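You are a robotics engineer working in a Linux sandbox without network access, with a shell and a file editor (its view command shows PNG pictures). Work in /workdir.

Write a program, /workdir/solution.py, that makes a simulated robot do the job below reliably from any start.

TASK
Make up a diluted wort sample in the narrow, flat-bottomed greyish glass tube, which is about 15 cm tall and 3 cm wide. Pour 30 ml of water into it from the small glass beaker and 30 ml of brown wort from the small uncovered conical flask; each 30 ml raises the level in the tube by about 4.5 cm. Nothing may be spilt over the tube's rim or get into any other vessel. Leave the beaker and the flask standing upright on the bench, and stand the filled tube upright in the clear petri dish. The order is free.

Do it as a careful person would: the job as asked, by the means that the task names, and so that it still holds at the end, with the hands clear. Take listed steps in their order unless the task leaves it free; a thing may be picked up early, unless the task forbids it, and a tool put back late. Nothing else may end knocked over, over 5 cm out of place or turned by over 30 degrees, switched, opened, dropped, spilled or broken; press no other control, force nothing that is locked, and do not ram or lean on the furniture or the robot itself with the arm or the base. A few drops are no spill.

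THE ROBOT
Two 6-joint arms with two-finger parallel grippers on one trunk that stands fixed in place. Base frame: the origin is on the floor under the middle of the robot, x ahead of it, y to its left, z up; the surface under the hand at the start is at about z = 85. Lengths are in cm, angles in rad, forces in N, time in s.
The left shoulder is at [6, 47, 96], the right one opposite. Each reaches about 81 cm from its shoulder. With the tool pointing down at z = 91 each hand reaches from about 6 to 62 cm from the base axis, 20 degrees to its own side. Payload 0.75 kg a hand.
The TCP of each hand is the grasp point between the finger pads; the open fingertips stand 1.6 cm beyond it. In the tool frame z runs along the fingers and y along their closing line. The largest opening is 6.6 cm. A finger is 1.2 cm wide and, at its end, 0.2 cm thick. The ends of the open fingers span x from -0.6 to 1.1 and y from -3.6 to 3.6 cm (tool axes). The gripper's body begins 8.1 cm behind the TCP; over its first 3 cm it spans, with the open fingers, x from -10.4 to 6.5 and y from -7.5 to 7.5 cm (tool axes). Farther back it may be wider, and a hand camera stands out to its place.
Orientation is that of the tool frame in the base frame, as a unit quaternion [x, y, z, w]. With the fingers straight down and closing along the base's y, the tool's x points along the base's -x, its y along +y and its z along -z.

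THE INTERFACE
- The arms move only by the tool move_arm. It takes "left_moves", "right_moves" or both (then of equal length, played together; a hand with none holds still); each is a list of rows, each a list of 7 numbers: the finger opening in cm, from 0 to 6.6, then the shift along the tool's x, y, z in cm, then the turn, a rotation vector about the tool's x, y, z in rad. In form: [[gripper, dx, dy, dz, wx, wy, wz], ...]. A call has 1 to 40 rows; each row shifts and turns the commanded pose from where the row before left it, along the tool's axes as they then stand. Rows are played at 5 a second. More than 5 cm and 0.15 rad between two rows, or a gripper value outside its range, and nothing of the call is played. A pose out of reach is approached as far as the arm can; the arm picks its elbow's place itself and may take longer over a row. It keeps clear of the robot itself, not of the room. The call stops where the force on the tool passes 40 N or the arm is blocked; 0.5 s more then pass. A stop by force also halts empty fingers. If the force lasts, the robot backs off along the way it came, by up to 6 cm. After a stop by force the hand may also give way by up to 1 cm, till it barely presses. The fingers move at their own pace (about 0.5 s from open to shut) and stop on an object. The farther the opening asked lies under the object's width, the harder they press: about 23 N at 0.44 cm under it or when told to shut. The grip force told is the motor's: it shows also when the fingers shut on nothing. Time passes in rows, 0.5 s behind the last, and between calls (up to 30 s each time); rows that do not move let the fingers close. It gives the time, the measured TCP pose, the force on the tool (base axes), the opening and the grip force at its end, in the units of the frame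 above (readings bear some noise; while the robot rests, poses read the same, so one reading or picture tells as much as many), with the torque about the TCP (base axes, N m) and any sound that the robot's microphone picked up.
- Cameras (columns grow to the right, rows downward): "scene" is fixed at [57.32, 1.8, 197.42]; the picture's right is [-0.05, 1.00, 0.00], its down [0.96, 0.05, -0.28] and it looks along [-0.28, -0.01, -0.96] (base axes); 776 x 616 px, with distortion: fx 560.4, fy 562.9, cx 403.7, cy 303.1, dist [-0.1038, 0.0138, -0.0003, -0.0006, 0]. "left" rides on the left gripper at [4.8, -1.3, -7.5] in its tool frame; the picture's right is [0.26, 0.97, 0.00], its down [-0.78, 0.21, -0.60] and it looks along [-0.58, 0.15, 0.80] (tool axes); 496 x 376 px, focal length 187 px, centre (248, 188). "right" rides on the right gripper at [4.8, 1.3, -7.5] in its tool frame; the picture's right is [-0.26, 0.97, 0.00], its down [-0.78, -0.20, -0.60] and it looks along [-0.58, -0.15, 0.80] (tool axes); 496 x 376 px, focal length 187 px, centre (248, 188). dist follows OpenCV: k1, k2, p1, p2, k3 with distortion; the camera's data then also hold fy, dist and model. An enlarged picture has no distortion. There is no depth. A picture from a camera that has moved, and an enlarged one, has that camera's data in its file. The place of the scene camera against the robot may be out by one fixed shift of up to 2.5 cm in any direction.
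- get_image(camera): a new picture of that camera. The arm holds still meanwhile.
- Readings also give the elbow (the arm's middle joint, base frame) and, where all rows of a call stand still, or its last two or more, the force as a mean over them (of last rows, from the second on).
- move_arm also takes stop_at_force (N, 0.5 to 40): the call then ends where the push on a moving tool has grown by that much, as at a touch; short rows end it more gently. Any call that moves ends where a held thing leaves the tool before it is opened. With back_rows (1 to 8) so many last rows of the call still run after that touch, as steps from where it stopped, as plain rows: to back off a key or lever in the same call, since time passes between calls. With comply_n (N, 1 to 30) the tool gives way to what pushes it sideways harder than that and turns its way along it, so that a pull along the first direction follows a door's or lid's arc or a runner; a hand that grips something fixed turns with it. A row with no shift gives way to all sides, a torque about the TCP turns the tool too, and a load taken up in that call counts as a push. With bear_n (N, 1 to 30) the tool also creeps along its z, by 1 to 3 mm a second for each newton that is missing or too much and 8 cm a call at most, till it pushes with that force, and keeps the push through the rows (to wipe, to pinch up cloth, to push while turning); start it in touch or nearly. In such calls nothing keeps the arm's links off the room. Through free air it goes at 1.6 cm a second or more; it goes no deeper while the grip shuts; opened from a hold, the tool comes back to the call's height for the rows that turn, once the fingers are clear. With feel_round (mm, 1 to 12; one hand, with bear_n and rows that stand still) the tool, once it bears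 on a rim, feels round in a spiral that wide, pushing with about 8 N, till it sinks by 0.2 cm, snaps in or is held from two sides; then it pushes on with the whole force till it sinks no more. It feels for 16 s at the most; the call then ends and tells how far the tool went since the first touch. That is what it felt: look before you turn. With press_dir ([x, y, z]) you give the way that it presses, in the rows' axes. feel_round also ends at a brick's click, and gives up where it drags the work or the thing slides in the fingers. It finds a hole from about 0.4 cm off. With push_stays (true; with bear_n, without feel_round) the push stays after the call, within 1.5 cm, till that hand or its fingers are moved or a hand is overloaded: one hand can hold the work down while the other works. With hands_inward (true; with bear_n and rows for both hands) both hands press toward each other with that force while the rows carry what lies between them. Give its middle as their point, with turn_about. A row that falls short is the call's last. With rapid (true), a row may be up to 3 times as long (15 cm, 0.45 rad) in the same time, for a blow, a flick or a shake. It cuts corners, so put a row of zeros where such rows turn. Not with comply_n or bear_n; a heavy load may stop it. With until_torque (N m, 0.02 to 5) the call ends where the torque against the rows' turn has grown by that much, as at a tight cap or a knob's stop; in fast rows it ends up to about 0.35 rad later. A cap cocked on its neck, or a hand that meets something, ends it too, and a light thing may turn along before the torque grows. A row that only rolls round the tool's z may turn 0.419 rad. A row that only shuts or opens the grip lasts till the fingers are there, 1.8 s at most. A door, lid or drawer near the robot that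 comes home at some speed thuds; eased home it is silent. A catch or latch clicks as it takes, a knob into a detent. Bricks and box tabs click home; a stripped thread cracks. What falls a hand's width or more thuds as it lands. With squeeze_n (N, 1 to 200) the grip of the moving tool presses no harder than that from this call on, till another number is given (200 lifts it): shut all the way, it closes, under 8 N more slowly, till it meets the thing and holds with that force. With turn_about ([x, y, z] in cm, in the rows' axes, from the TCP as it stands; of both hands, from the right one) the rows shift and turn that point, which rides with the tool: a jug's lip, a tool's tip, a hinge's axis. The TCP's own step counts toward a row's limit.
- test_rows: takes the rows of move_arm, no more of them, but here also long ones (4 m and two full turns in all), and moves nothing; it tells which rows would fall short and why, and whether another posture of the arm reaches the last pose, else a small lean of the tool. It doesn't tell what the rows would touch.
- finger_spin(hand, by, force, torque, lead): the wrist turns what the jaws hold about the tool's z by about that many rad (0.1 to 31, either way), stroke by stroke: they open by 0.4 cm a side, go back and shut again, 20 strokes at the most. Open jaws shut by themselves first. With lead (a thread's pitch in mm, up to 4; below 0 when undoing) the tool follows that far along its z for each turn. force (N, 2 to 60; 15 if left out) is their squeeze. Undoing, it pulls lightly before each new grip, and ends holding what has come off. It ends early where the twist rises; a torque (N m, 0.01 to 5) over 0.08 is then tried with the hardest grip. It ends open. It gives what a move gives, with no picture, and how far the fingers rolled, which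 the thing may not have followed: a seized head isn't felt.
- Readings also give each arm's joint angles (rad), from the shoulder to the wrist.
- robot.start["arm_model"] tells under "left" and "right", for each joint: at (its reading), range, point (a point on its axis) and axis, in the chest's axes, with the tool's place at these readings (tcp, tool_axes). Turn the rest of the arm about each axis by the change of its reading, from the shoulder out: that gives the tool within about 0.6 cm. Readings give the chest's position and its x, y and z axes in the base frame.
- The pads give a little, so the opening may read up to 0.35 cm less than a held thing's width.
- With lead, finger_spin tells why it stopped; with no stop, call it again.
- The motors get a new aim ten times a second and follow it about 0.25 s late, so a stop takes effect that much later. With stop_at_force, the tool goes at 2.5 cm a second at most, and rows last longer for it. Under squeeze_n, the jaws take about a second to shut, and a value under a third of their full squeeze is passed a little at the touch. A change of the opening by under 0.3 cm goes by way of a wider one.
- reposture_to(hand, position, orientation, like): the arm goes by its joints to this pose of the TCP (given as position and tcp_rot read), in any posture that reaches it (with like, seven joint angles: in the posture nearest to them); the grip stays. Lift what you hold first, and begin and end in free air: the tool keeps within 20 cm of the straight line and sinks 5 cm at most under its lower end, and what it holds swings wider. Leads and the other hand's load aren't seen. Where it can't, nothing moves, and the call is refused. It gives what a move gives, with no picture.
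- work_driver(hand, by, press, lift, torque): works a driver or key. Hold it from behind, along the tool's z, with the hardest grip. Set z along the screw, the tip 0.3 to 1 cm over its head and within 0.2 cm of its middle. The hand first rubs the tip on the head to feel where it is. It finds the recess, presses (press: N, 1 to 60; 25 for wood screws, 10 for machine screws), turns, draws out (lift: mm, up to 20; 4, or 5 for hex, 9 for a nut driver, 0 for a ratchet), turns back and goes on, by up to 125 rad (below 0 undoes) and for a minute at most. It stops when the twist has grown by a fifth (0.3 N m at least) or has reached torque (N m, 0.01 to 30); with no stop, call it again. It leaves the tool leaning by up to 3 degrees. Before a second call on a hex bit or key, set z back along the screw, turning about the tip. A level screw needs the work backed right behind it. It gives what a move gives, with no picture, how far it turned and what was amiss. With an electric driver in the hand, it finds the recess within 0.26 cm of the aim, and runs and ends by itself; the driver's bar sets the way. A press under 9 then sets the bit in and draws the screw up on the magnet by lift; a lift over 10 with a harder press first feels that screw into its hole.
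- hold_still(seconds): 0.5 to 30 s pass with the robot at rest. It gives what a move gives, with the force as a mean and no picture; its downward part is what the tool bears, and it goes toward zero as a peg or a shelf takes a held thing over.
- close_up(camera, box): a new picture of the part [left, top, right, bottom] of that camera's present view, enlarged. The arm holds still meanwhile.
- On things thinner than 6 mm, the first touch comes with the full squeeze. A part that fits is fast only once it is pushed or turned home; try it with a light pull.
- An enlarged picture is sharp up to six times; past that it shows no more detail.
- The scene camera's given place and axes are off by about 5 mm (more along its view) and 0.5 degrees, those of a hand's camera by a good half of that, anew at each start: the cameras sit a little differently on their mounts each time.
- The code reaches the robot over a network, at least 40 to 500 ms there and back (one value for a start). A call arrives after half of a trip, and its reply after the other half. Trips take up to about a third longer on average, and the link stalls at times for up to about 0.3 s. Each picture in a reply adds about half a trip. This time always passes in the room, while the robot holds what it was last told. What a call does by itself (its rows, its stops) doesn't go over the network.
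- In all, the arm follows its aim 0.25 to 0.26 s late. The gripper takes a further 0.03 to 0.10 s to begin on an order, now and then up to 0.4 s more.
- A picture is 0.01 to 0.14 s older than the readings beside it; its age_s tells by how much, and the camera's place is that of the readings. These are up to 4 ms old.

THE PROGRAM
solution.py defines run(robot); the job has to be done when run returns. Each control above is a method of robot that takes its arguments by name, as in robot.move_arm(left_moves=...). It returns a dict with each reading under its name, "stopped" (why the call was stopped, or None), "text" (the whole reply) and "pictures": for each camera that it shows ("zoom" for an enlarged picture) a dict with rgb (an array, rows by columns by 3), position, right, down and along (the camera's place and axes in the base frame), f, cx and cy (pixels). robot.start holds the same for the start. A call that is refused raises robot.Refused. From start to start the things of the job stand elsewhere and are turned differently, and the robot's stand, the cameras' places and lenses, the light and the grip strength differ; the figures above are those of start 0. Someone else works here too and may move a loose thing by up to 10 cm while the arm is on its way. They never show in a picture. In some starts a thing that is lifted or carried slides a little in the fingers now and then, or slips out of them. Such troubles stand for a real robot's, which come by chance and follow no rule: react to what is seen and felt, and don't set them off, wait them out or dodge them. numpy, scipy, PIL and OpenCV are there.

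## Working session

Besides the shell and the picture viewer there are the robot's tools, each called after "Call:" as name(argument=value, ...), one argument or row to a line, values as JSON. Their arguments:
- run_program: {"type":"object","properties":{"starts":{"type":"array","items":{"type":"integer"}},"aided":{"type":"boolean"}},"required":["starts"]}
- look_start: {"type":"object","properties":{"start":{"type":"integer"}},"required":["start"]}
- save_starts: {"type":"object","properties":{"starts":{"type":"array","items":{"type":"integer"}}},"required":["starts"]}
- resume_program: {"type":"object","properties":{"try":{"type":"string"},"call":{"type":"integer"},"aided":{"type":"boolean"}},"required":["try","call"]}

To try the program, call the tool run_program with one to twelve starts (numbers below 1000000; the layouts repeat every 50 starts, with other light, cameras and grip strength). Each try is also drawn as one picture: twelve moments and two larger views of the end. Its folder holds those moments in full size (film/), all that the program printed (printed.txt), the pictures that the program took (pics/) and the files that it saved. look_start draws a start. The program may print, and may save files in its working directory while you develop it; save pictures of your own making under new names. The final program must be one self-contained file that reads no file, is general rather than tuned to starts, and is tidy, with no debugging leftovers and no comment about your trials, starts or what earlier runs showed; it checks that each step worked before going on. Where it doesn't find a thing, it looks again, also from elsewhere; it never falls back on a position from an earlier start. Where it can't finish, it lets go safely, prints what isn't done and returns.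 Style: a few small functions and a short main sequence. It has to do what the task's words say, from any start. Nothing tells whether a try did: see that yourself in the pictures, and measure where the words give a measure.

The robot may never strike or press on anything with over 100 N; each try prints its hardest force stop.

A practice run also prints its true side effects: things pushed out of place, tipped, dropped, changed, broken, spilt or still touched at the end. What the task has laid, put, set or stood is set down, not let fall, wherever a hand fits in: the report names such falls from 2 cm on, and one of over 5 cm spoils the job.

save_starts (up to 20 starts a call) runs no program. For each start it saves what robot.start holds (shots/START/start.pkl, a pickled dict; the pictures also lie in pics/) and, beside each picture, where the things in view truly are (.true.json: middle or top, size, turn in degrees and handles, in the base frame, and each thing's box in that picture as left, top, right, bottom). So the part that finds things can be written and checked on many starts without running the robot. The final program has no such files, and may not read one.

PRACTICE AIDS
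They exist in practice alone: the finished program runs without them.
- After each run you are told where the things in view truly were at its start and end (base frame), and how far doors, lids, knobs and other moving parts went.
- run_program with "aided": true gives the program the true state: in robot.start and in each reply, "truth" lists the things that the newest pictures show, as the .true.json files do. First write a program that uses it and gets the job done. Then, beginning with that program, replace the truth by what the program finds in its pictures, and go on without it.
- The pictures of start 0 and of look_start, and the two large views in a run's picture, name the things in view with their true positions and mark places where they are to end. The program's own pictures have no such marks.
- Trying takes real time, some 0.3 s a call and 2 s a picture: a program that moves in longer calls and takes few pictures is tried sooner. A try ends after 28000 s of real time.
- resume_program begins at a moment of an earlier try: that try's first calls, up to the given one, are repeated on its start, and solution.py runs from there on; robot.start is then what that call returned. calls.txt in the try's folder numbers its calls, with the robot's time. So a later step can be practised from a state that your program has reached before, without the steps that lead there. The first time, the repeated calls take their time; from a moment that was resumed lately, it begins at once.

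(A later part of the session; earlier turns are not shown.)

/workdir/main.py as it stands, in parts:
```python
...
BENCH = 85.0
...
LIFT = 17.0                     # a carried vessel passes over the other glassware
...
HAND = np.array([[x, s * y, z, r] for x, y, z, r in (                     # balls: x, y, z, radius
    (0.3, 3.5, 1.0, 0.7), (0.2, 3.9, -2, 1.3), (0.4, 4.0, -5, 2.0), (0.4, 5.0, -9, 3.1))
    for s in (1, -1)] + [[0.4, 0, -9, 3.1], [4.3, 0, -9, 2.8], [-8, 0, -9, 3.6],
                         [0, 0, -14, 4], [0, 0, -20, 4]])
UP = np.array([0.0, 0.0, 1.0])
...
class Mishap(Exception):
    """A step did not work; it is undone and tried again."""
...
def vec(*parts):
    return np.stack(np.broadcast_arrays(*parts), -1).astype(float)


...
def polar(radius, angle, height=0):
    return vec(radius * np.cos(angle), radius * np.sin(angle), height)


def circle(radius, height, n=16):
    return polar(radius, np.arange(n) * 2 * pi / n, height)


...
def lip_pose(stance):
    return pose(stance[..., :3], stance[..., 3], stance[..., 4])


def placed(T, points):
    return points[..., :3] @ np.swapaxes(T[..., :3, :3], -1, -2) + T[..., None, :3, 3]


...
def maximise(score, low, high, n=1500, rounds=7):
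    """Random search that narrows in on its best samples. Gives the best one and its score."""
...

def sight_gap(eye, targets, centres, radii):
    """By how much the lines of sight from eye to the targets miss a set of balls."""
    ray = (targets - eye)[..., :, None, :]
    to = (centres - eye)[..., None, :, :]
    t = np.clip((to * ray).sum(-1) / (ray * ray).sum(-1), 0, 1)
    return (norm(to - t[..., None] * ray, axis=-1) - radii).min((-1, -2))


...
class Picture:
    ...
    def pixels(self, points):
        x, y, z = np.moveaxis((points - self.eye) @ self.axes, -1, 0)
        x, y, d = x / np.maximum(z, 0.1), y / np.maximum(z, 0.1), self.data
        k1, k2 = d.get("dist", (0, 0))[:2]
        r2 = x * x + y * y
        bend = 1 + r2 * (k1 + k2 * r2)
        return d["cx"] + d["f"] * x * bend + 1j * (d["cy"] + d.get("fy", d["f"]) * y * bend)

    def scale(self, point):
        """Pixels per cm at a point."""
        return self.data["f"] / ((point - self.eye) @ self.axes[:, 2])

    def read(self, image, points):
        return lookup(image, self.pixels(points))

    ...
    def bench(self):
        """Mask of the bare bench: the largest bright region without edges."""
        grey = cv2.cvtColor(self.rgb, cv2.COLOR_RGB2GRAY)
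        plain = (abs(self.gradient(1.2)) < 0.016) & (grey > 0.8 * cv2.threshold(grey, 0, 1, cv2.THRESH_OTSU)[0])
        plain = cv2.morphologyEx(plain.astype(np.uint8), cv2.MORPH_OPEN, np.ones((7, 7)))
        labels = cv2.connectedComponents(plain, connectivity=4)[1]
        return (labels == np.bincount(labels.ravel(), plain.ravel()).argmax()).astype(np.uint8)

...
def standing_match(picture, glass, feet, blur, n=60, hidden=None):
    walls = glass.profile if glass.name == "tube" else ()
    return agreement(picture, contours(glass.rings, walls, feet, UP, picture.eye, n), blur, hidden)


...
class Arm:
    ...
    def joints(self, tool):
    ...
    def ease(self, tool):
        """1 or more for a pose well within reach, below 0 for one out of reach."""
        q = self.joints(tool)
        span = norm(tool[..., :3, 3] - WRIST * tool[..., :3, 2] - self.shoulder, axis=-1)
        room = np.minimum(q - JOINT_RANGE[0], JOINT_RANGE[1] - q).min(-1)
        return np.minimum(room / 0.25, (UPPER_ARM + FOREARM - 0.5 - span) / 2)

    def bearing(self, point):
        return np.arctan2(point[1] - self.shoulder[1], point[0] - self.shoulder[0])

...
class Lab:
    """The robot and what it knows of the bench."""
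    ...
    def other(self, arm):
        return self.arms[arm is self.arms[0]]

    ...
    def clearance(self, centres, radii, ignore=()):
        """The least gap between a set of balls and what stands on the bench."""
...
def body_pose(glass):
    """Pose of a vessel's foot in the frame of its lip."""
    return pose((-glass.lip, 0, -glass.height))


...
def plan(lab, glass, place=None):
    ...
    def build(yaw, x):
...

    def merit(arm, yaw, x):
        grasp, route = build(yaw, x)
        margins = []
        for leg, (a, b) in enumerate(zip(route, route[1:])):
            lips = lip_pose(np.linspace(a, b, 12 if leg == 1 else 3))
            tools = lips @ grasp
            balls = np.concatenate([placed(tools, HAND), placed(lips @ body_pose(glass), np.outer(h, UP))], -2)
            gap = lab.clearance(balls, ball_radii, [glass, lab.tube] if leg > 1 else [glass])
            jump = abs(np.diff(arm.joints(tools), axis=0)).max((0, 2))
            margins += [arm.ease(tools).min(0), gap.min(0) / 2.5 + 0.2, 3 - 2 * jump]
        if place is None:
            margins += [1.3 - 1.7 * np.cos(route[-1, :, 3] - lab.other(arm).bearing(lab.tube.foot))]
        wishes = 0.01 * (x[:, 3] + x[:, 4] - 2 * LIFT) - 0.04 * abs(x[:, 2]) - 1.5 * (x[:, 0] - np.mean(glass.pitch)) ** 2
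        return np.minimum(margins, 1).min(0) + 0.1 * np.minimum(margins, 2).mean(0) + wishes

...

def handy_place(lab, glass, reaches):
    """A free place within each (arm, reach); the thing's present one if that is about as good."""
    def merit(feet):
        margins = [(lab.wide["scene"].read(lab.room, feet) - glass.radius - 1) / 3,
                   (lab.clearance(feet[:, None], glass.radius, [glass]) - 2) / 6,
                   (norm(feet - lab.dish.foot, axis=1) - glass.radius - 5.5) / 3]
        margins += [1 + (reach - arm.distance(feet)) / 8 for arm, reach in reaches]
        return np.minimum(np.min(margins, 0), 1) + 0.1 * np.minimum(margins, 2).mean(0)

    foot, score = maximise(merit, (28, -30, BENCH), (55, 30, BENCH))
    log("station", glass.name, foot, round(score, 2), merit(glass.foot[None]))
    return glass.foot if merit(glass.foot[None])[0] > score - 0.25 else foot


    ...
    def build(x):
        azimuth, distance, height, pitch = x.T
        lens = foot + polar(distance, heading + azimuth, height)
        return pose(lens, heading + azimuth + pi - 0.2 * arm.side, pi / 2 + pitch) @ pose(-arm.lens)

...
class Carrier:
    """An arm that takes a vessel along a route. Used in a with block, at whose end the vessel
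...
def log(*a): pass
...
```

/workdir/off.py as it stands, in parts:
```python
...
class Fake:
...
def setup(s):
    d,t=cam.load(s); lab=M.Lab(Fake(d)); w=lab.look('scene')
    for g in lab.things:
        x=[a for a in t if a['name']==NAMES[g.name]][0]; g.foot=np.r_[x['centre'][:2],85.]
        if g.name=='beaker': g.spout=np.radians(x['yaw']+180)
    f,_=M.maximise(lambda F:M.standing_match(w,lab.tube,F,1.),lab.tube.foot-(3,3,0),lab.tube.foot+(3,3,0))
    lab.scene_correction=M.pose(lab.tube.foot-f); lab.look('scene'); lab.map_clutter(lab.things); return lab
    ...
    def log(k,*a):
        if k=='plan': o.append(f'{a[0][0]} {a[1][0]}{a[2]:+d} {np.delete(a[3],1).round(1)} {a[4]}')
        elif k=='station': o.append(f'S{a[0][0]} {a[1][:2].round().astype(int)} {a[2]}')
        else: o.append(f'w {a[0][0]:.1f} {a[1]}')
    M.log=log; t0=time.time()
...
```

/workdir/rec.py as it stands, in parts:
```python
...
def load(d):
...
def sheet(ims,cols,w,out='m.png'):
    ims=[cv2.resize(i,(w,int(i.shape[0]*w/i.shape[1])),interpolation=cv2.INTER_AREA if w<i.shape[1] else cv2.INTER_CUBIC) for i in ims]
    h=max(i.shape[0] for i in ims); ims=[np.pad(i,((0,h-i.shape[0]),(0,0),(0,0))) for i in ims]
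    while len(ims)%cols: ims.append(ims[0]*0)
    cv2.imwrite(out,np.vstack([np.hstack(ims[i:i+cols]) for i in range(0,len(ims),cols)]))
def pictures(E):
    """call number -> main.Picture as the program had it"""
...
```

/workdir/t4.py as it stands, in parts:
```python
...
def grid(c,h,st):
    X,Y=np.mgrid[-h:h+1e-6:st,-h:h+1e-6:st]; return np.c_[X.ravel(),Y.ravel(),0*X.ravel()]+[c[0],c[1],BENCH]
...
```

View /workdir/m.png

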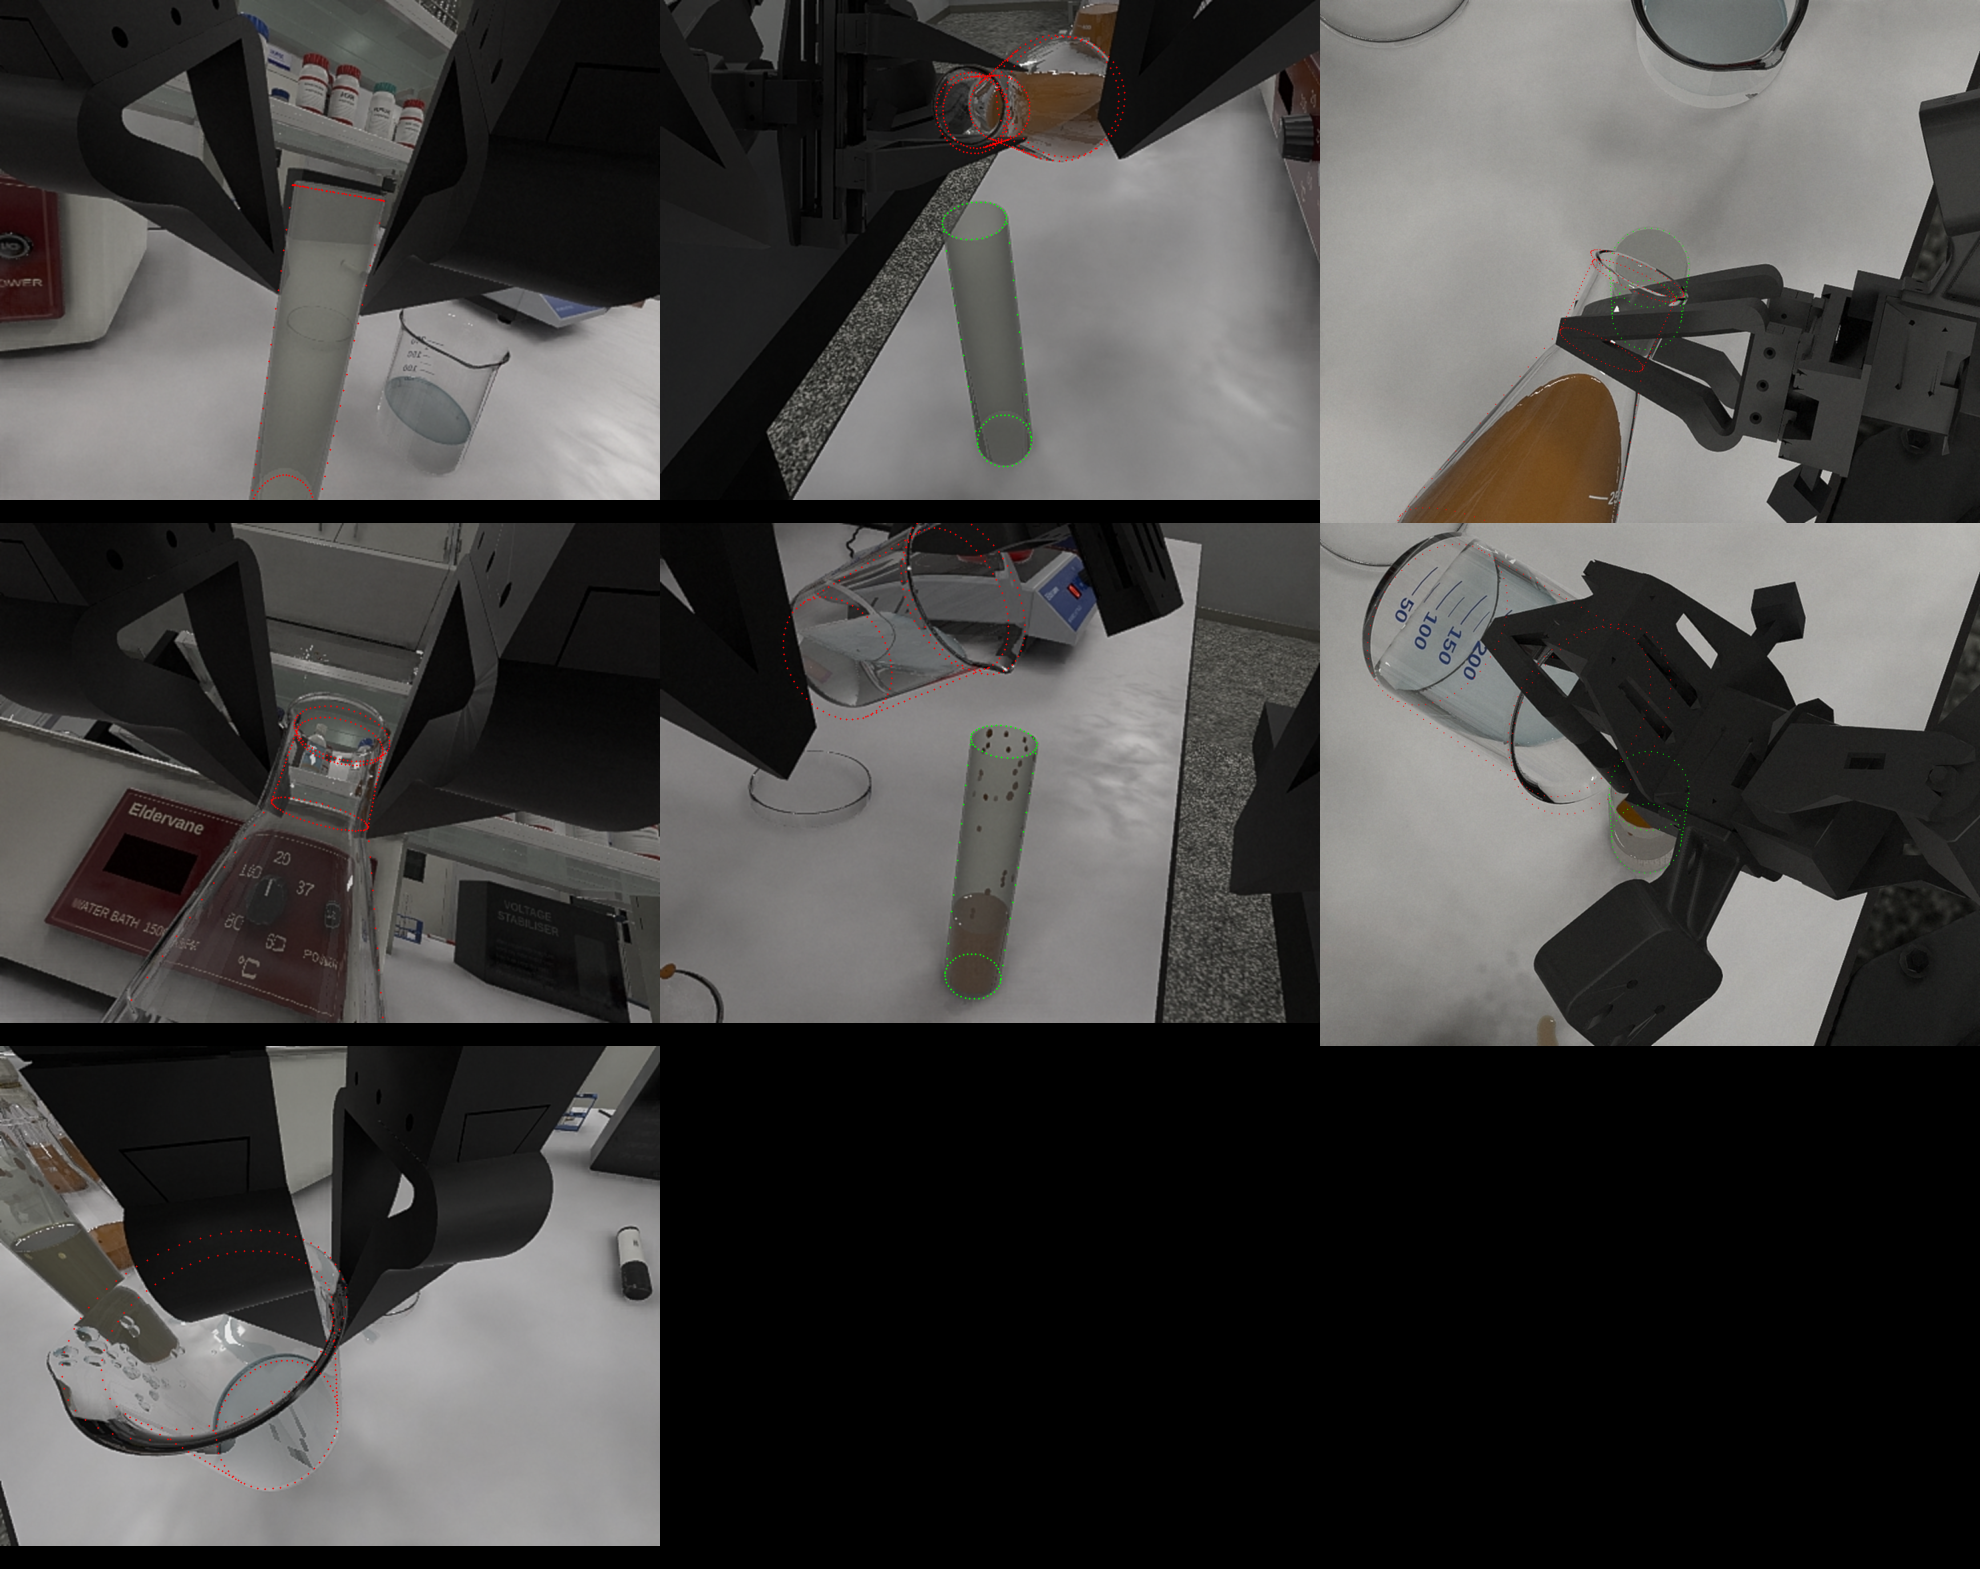

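```bash
cd /workdir && cat > ed.py <<'EOF'
class Ed:
    def __init__(s,f='main.py'): s.f=f; s.s=open(f).read()
    def rep(s,a,b):
        assert s.s.count(a)>=1,a
        s.s=s.s.replace(a,b)
    def between(s,a,b,new):
        i=s.s.index(a); j=s.s.index(b,i) if b else len(s.s); s.s=s.s[:i]+new+s.s[j:]
    def __enter__(s): return s
    def __exit__(s,t,*a):
        if t is None: open(s.f,'w').write(s.s)
EOF
python3 - <<'EOF'
from ed import Ed
with Ed() as e:
    e.between("    def merit(arm, yaw, x):","def handy_place",'''    def margins(arm, yaw, x):
        grasp, route = build(yaw, x)
        found = []
        for leg, (a, b) in enumerate(zip(route, route[1:])):
            lips = lip_pose(np.linspace(a, b, 12 if leg == 1 else 3))
            tools = lips @ grasp
            balls = np.concatenate([placed(tools, HAND), placed(lips @ body_pose(glass), np.outer(h, UP))], -2)
            gap = lab.clearance(balls, ball_radii, [glass, lab.tube] if leg > 1 and place is None else [glass])
            jump = abs(np.diff(arm.joints(tools), axis=0)).max((0, 2))
            found += [np.minimum(arm.ease(tools).min(0), 3 - 2 * jump), gap.min(0) / 4 + 0.4]
        return np.array(found)

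    def merit(arm, yaw, x):
        pitch, start, turn, lift, end_lift = x.T
        facing = lab.other(arm).bearing(lab.tube.foot) if place is None else arm.bearing(place)
        return (comfort(margins(arm, yaw, x)) + 0.005 * (lift + end_lift - 2 * LIFT) - 0.02 * abs(turn)
                - (pitch - np.mean(glass.pitch)) ** 2 - np.maximum(np.cos(start + turn - facing) - 0.2, 0) ** 2)

    spout, leeway = (0, pi) if glass.spout is None else (glass.spout, 0 if place is None else 2.4)
    low, high = (glass.pitch[0], spout - leeway, -3.6, 4, 4), (glass.pitch[1], spout + leeway, 3.6, LIFT, LIFT)
    options = [(arm, yaw, *maximise(lambda x: merit(arm, yaw, x), low, high))
               for arm in lab.arms for yaw in (pi / 2, -pi / 2)]
    arm, yaw, x, score = max(options, key=lambda option: option[3])
    log("plan", glass.name, arm.name, int(np.sign(yaw)), x, round(score, 2), margins(arm, yaw, x[None])[:, 0])
    if margins(arm, yaw, x[None]).min() < -0.2:
        raise Mishap(f"there is no free way to handle the {glass.name}")
    return Carrier(lab, arm, glass, *build(yaw, x))


''')
    e.rep("def sight_gap(",'''def comfort(margins):
    """0 where all margins are 1 or more, and the lower the tighter they are."""
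    return -(np.minimum(np.subtract(margins, 1), 0) ** 2).sum(0)


def sight_gap(''')
with Ed('off.py') as e:
    e.rep("""o.append(f'{a[0][0]} {a[1][0]}{a[2]:+d} {np.delete(a[3],1).round(1)} {a[4]}')""","""o.append(f'{a[0][0]}{a[1][0]}'+(f'{a[2]:+d} {np.delete(a[3],1).round(1)} {a[4]} '+' '.join(f'{"eg"[i%2]}{i//2}={m:.1f}' for i,m in enumerate(a[5]) if m<.7) if a[4]<-.25 else ''))""")
    e.rep("else: o.append(f'w {a[0][0]:.1f} {a[1]}')","else: o.append(f'w{a[0][0]:.1f}')")
EOF
cat > offall.sh <<'EOF'
(python3 off.py $(seq 0 19) > o1.txt & python3 off.py $(seq 20 39) > o2.txt; wait); cat o1.txt o2.txt
EOF
sh offall.sh
```

```text
0 St [45 10] 1.15|tl|fl|w-0.4|bl-1 [1.3 2.8 5.5 4 ] -0.52|w1.5|tr
1 St [48 -11] 0.97|tr|fl+1 [0.2 -0.6 16.4 16.8] -0.27 g0=0.6|w0.8|br-1 [1 -0.7 16.9 15.7] -1.06 g0=0.2|w-0.6|tr
2 Sb [36 8] 1.08|bl|St [37 22] 1.18|fl+1 [0.3 -1.8 15.9 16.2] -0.69 g0=0.3 g1=0.6|w-0.4|bl|w1.5|tl
3 St [34 0] 1.06|tl|fl|w-0.5|br|w-1.1|tl
4 Sb [40 -25] 1.2|br|St [37 -7] 1.19|tr|fl|w0.9|br|w-1.1|tr
5 Sb [45 -19] 1.18|br|St [41 -6] 1.16|tl+1 [0.6 1.1 15.2 14.1] -0.99 g1=0.0|fl+1 [0.3 -0.8 14.9 17 ] -0.43 g1=0.4|w1.0|br|w-1.1|tl-1 [0.2 0 17 5.8] -0.64 g1=0.6 g2=0.5
6 St [47 -11] 1.07|tr|fr|w1.3|br-1 [1.1 1.4 9.5 10.2] -0.36|w-0.4|tr
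7 St [34 -18] 1.07|tl|fl|w1.0|br|w-1.0|tr
8 St [38 -1] 0.85|tl|fl|w-0.4|br-1 [1.4 0.4 12.7 4 ] -0.5 g0=0.4|w-1.1|tr
9 St [34 -20] 0.87|tr|fl|w1.0|br+1 [1.7 -2.8 4.5 9.6] -0.26|w-1.5|tr
10 Sb [41 12] 1.07|bl|St [38 24] 0.95|tl|fl|w-1.1|bl|w1.5|tl-1 [0.2 -0.1 13.9 4.9] -1.14 g1=0.4 g2=0.3
11 Sb [44 -28] 1.19|br|St [42 -7] 1.18|tl|fl|w0.4|br|w-1.0|tr
12 St [35 -17] 1.16|tl|fl|w1.0|br|w-1.0|tr
13 St [47 -11] 1.07|tr|fl|w0.6|br+1 [1.4 0.7 5.3 4.3] -0.44 g0=0.7|w-1.9|tr
14 Sb [36 6] 0.87|bl-1 [1 0.3 4 17 ] -0.85 e0=0.5 e1=0.5|St [37 19] 1.18|fl|w-1.0|bl+1 [1.8 -1.3 4 4 ] -0.52 g0=0.5|w0.9|tr
15 Sb [40 -22] 1.19|br|St [37 -3] 1.19|tl|fl|w-0.5|br|w-1.1|tr
16 St [33 10] 1.2|tl|fl|w0.5|bl|w1.1|tl
17 St [34 20] 1.17|tl|fl+1 [0.3 -0.8 5.3 14.6] -0.32 g0=0.6|w-1.0|bl|w1.2|tl
18 St [34 -17] 1.15|tl|fl|w1.0|br|w-0.9|tr
19 Sb [41 -27] 1.2|br|St [37 -7] 1.19|tr|fl|w0.7|br|w-1.2|tr
20 Sb [40 -25] 1.2|br|St [37 -6] 1.19|tl|fl|w0.6|br|w-1.1|tr
21 St [36 -16] 1.16|tr|fl|w1.0|br|w-1.1|tr
22 Sb [41 -22] 1.2|br|St [38 -4] 1.19|tr|fl|w0.6|br|w-1.1|tr
23 St [45 18] 1.17|tl|fl|w-0.4|bl|w1.5|tl-1 [0.2 0.3 10.1 4 ] -0.72 g1=0.5 g2=0.6
24 St [37 -3] 1.17|tl+1 [0.7 -1.9 14.6 15 ] -0.31 g0=0.5|fl|w0.6|br|w-1.1|tr
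25 St [35 -2] 1.16|tl|fl|w0.6|br+1 [1.1 0.4 17 12.4] -0.43|w1.2|tl
26 St [44 -9] 1.16|tl|fl|w0.6|br+1 [1.3 -1.8 16.4 6.6] -1.68 g0=-0.1|w-1.7|tr
27 Sb [44 -30] 1.2|br|St [42 -7] 1.18|tl|fl|w0.6|br|w-1.1|tr
28 St [45 -10] 1.16|tl|fl|w0.8|br+1 [1.4 -1 16 5 ] -0.64 g0=0.4|w-1.4|tr
29 St [34 -17] 1.1|tr|fr|w-0.6|br|w-1.1|tr
30 St [37 3] 1.18|fl+1 [0.3 -1.5 16.8 8.3] -0.42 g0=0.7 g1=0.5|w0.6|bl-1 [2 -0.9 14.2 10.2] -1.39 g0=-0.1|w1.3|tr
31 Sb [39 11] 1.16|bl|St [34 0] 1.06|tl|fl|w0.4|bl|w1.1|tr
32 St [34 -1] 1.12|tl|fl|w-0.5|br-1 [1.7 -1 4 4 ] -0.44 e1=0.7|w-1.2|tl
33 St [33 -18] 1.04|tr|fl|w1.0|br-1 [1.8 1.5 4 4.5] -0.44 g0=0.5|w-0.9|tr
34 St [42 17] 1.17|tl|fl+1 [0.2 -1 5.7 10.1] -1.23 g1=0.2 g2=0.5 g3=0.5|w-0.5|bl+1 [1.3 -0.2 16.1 13.8] -0.52 g0=0.5|w0.6|tl-1 [0.2 -0.1 15 11.2] -1.35 g0=0.5 g1=0.6 g2=0.3
35 St [35 -1] 1.16|tl|fl|w-0.4|br|w-1.1|tr
36 Sb [44 -30] 1.18|br|St [37 -7] 1.19|tl|fl|w0.6|br|w-1.1|tl-1 [0.2 0.7 13.4 5.6] -0.64 g1=0.6 g2=0.6
37 Sb [44 18] 1.15|bl|St [40 5] 1.16|tl|fl+1 [0.3 -1.5 12.2 15.1] -0.4 g0=0.6 g1=0.6|w0.4|bl|w1.1|tr
38 St [37 -13] 1.17|tr|fl+1 [0.3 -1.9 9.8 15 ] -0.56 g2=0.6 g3=0.6|w1.0|br-1 [1.9 -1 10.5 10.3] -0.69 g0=0.5 g3=0.6|w-1.4|tr
39 St [35 -17] 1.16|tl|fl|w1.0|br|w-1.4|tr
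```

```bash
cd /workdir && python3 - <<'EOF'
import off,rec,cv2,numpy as np
ims=[]
for s in (26,1,28,30,34,10):
    lab=off.setup(s); w=lab.wide['scene']; im=w.rgb[...,::-1].copy()
    im[lab.clutter<1]=im[lab.clutter<1]*.5+(0,0,120); ims.append(im[230:])
rec.sheet(ims,2,776)
EOF
```

```text
(no output)
```

View /workdir/m.png

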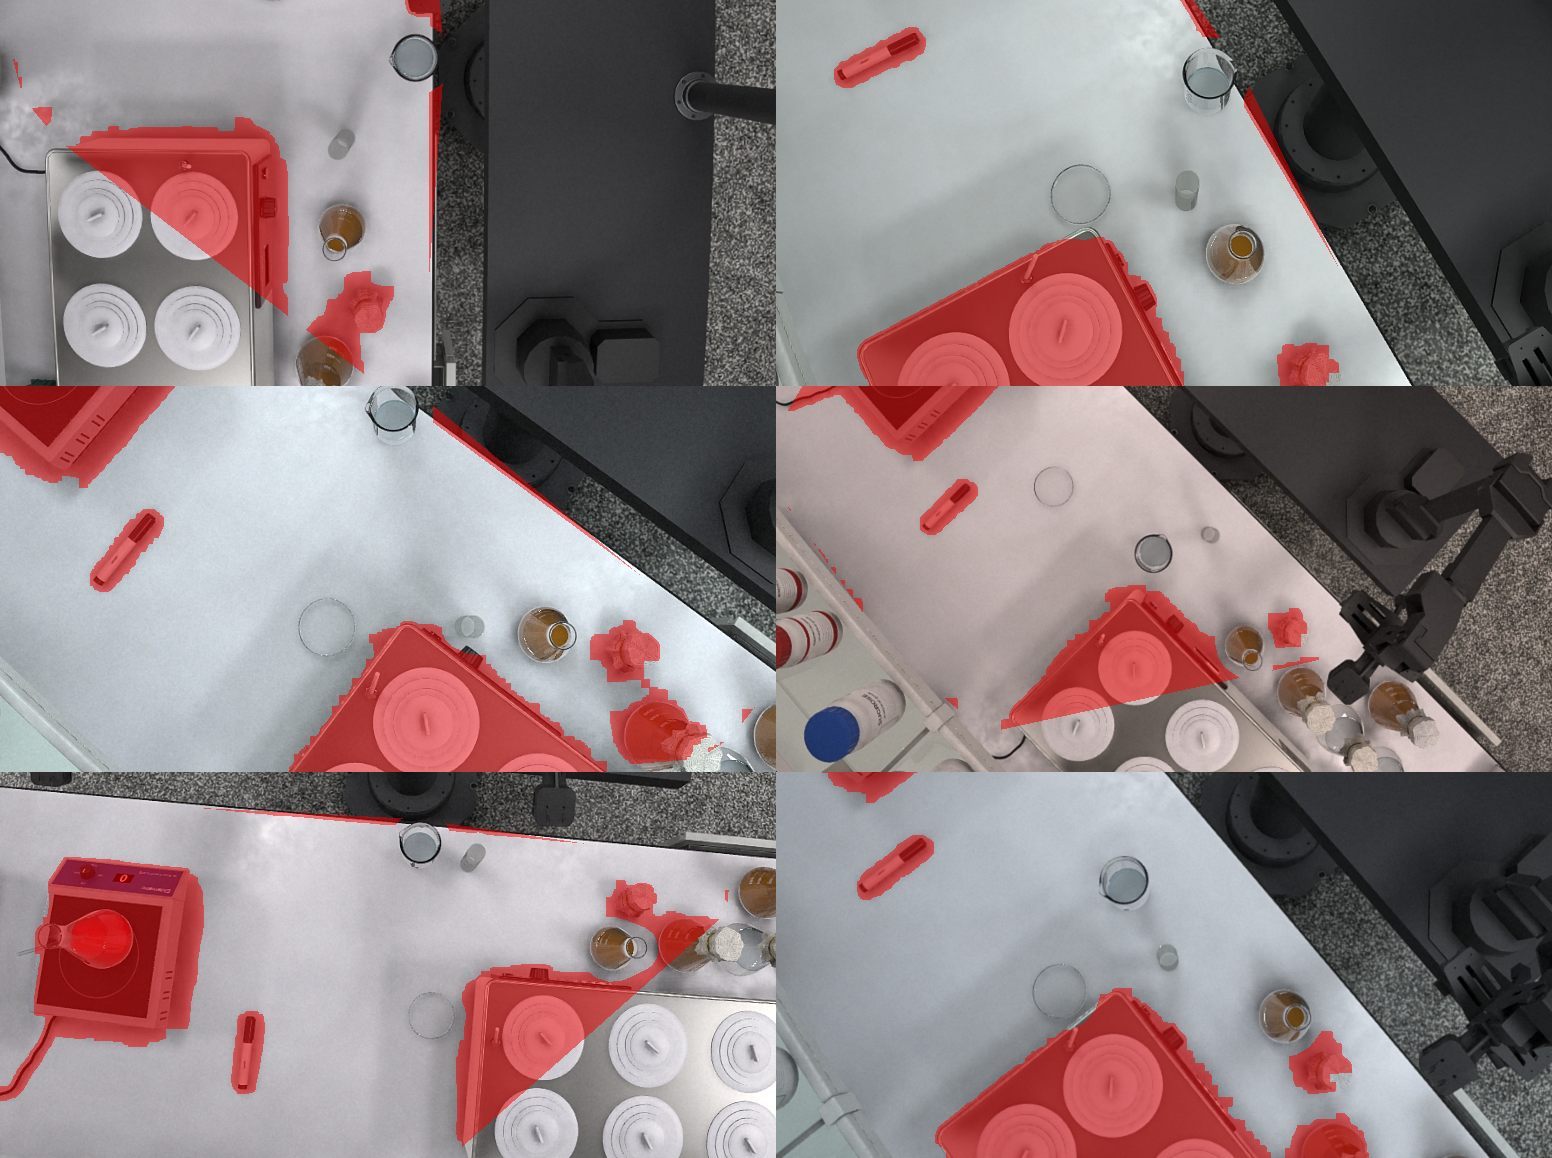

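```bash
cd /workdir && python3 - <<'EOF'
from ed import Ed
with Ed() as e:
    e.between("        free = wide.bench.copy()","    def clearance(",'''        grid = vec(*np.mgrid[15:100:0.5, -90:100:2], BENCH).reshape(-1, 3)
        front = np.percentile(grid[wide.read(framed(wide.bench), grid) > 0, 0], 1)
        top = fill_hull(np.zeros_like(wide.bench), wide.pixels(grid[grid[:, 0] > front + 1]))
        free = wide.bench.copy()
        for glass in known:
            fill_hull(free, wide.pixels(glass.foot + np.concatenate([circle(r + 2, h) for r, h in glass.profile])))
        free = cv2.morphologyEx(free, cv2.MORPH_CLOSE, np.ones((11, 11)))
        taken = top & (1 - free)
        inside, outside, self.room = (cv2.distanceTransform(mask, cv2.DIST_L2, 5) / wide.scale(vec(45, 10, BENCH))
                                      for mask in (taken, 1 - taken, top & free))
        self.clutter = outside - inside + 1

''')
    e.rep("def fill_hull(",'''def framed(image):
    """The image with a border of zeros, which is what lookup then gives outside it."""
    return np.pad(image[1:-1, 1:-1], 1)


def fill_hull(''')
    e.rep("np.pad(e[1:-1, 1:-1], 1)","framed(e)"); e.rep("np.pad(near_bench[1:-1, 1:-1], 1)","framed(near_bench)")
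EOF
cat > g1.py <<'EOF'
import sys,rec,main as M,numpy as np,cv2
from main import *
def series(run):
    E=rec.load('runs/'+run); P=rec.pictures(E); out=[]; last=None
    lab=None
    for e in E:
        if e['call']=='mark' and 'level' in e['mark']:
            p=P[max(n for n in P if n<=e['n'])]()
            if last!=e['glass']:
                out.append([]); last=e['glass']
                seen=e.get('seen')
                if seen is None:
                    import off,cam; tube=M.Lab(off.Fake(cam.load(0)[0])).tube
                    seen,_=maximise(lambda f:standing_match(p,tube,f,2.),e['tube']-1.5,e['tube']+1.5,4000)
            out[-1].append((e['n'],p,seen,e))
    return out
def strip(p,foot):
    h=np.arange(0,14,.05); away=np.arctan2(*(foot-p.eye)[1::-1])+np.linspace(-.9,.9,21)
    return np.log(p.read(cv2.GaussianBlur(p.rgb.astype(np.float32),(0,0),1),foot+polar(1.45,away,h[:,None]))+10)
if __name__=='__main__':
    rows=[]
    for run in sys.argv[1:]:
        for S in series(run):
            R=strip(*S[0][1:3]); row=[]
            for n,p,f,e in S[-34:]:
                D=strip(p,f)-R; D-=np.median(D[-60:],(0,1))
                row.append(np.pad(cv2.resize(np.clip(128+D[::-1,:,::-1]*600,0,255).astype(np.uint8),(50,280)),((0,4),(0,4),(0,0))))
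            row=np.hstack(row); rows.append(np.pad(row,((0,0),(0,34*54-row.shape[1]),(0,0))))
    cv2.imwrite('m.png',np.vstack(rows))
EOF
python3 g1.py 013_start0 015_start24
```

```text
(no output)
```

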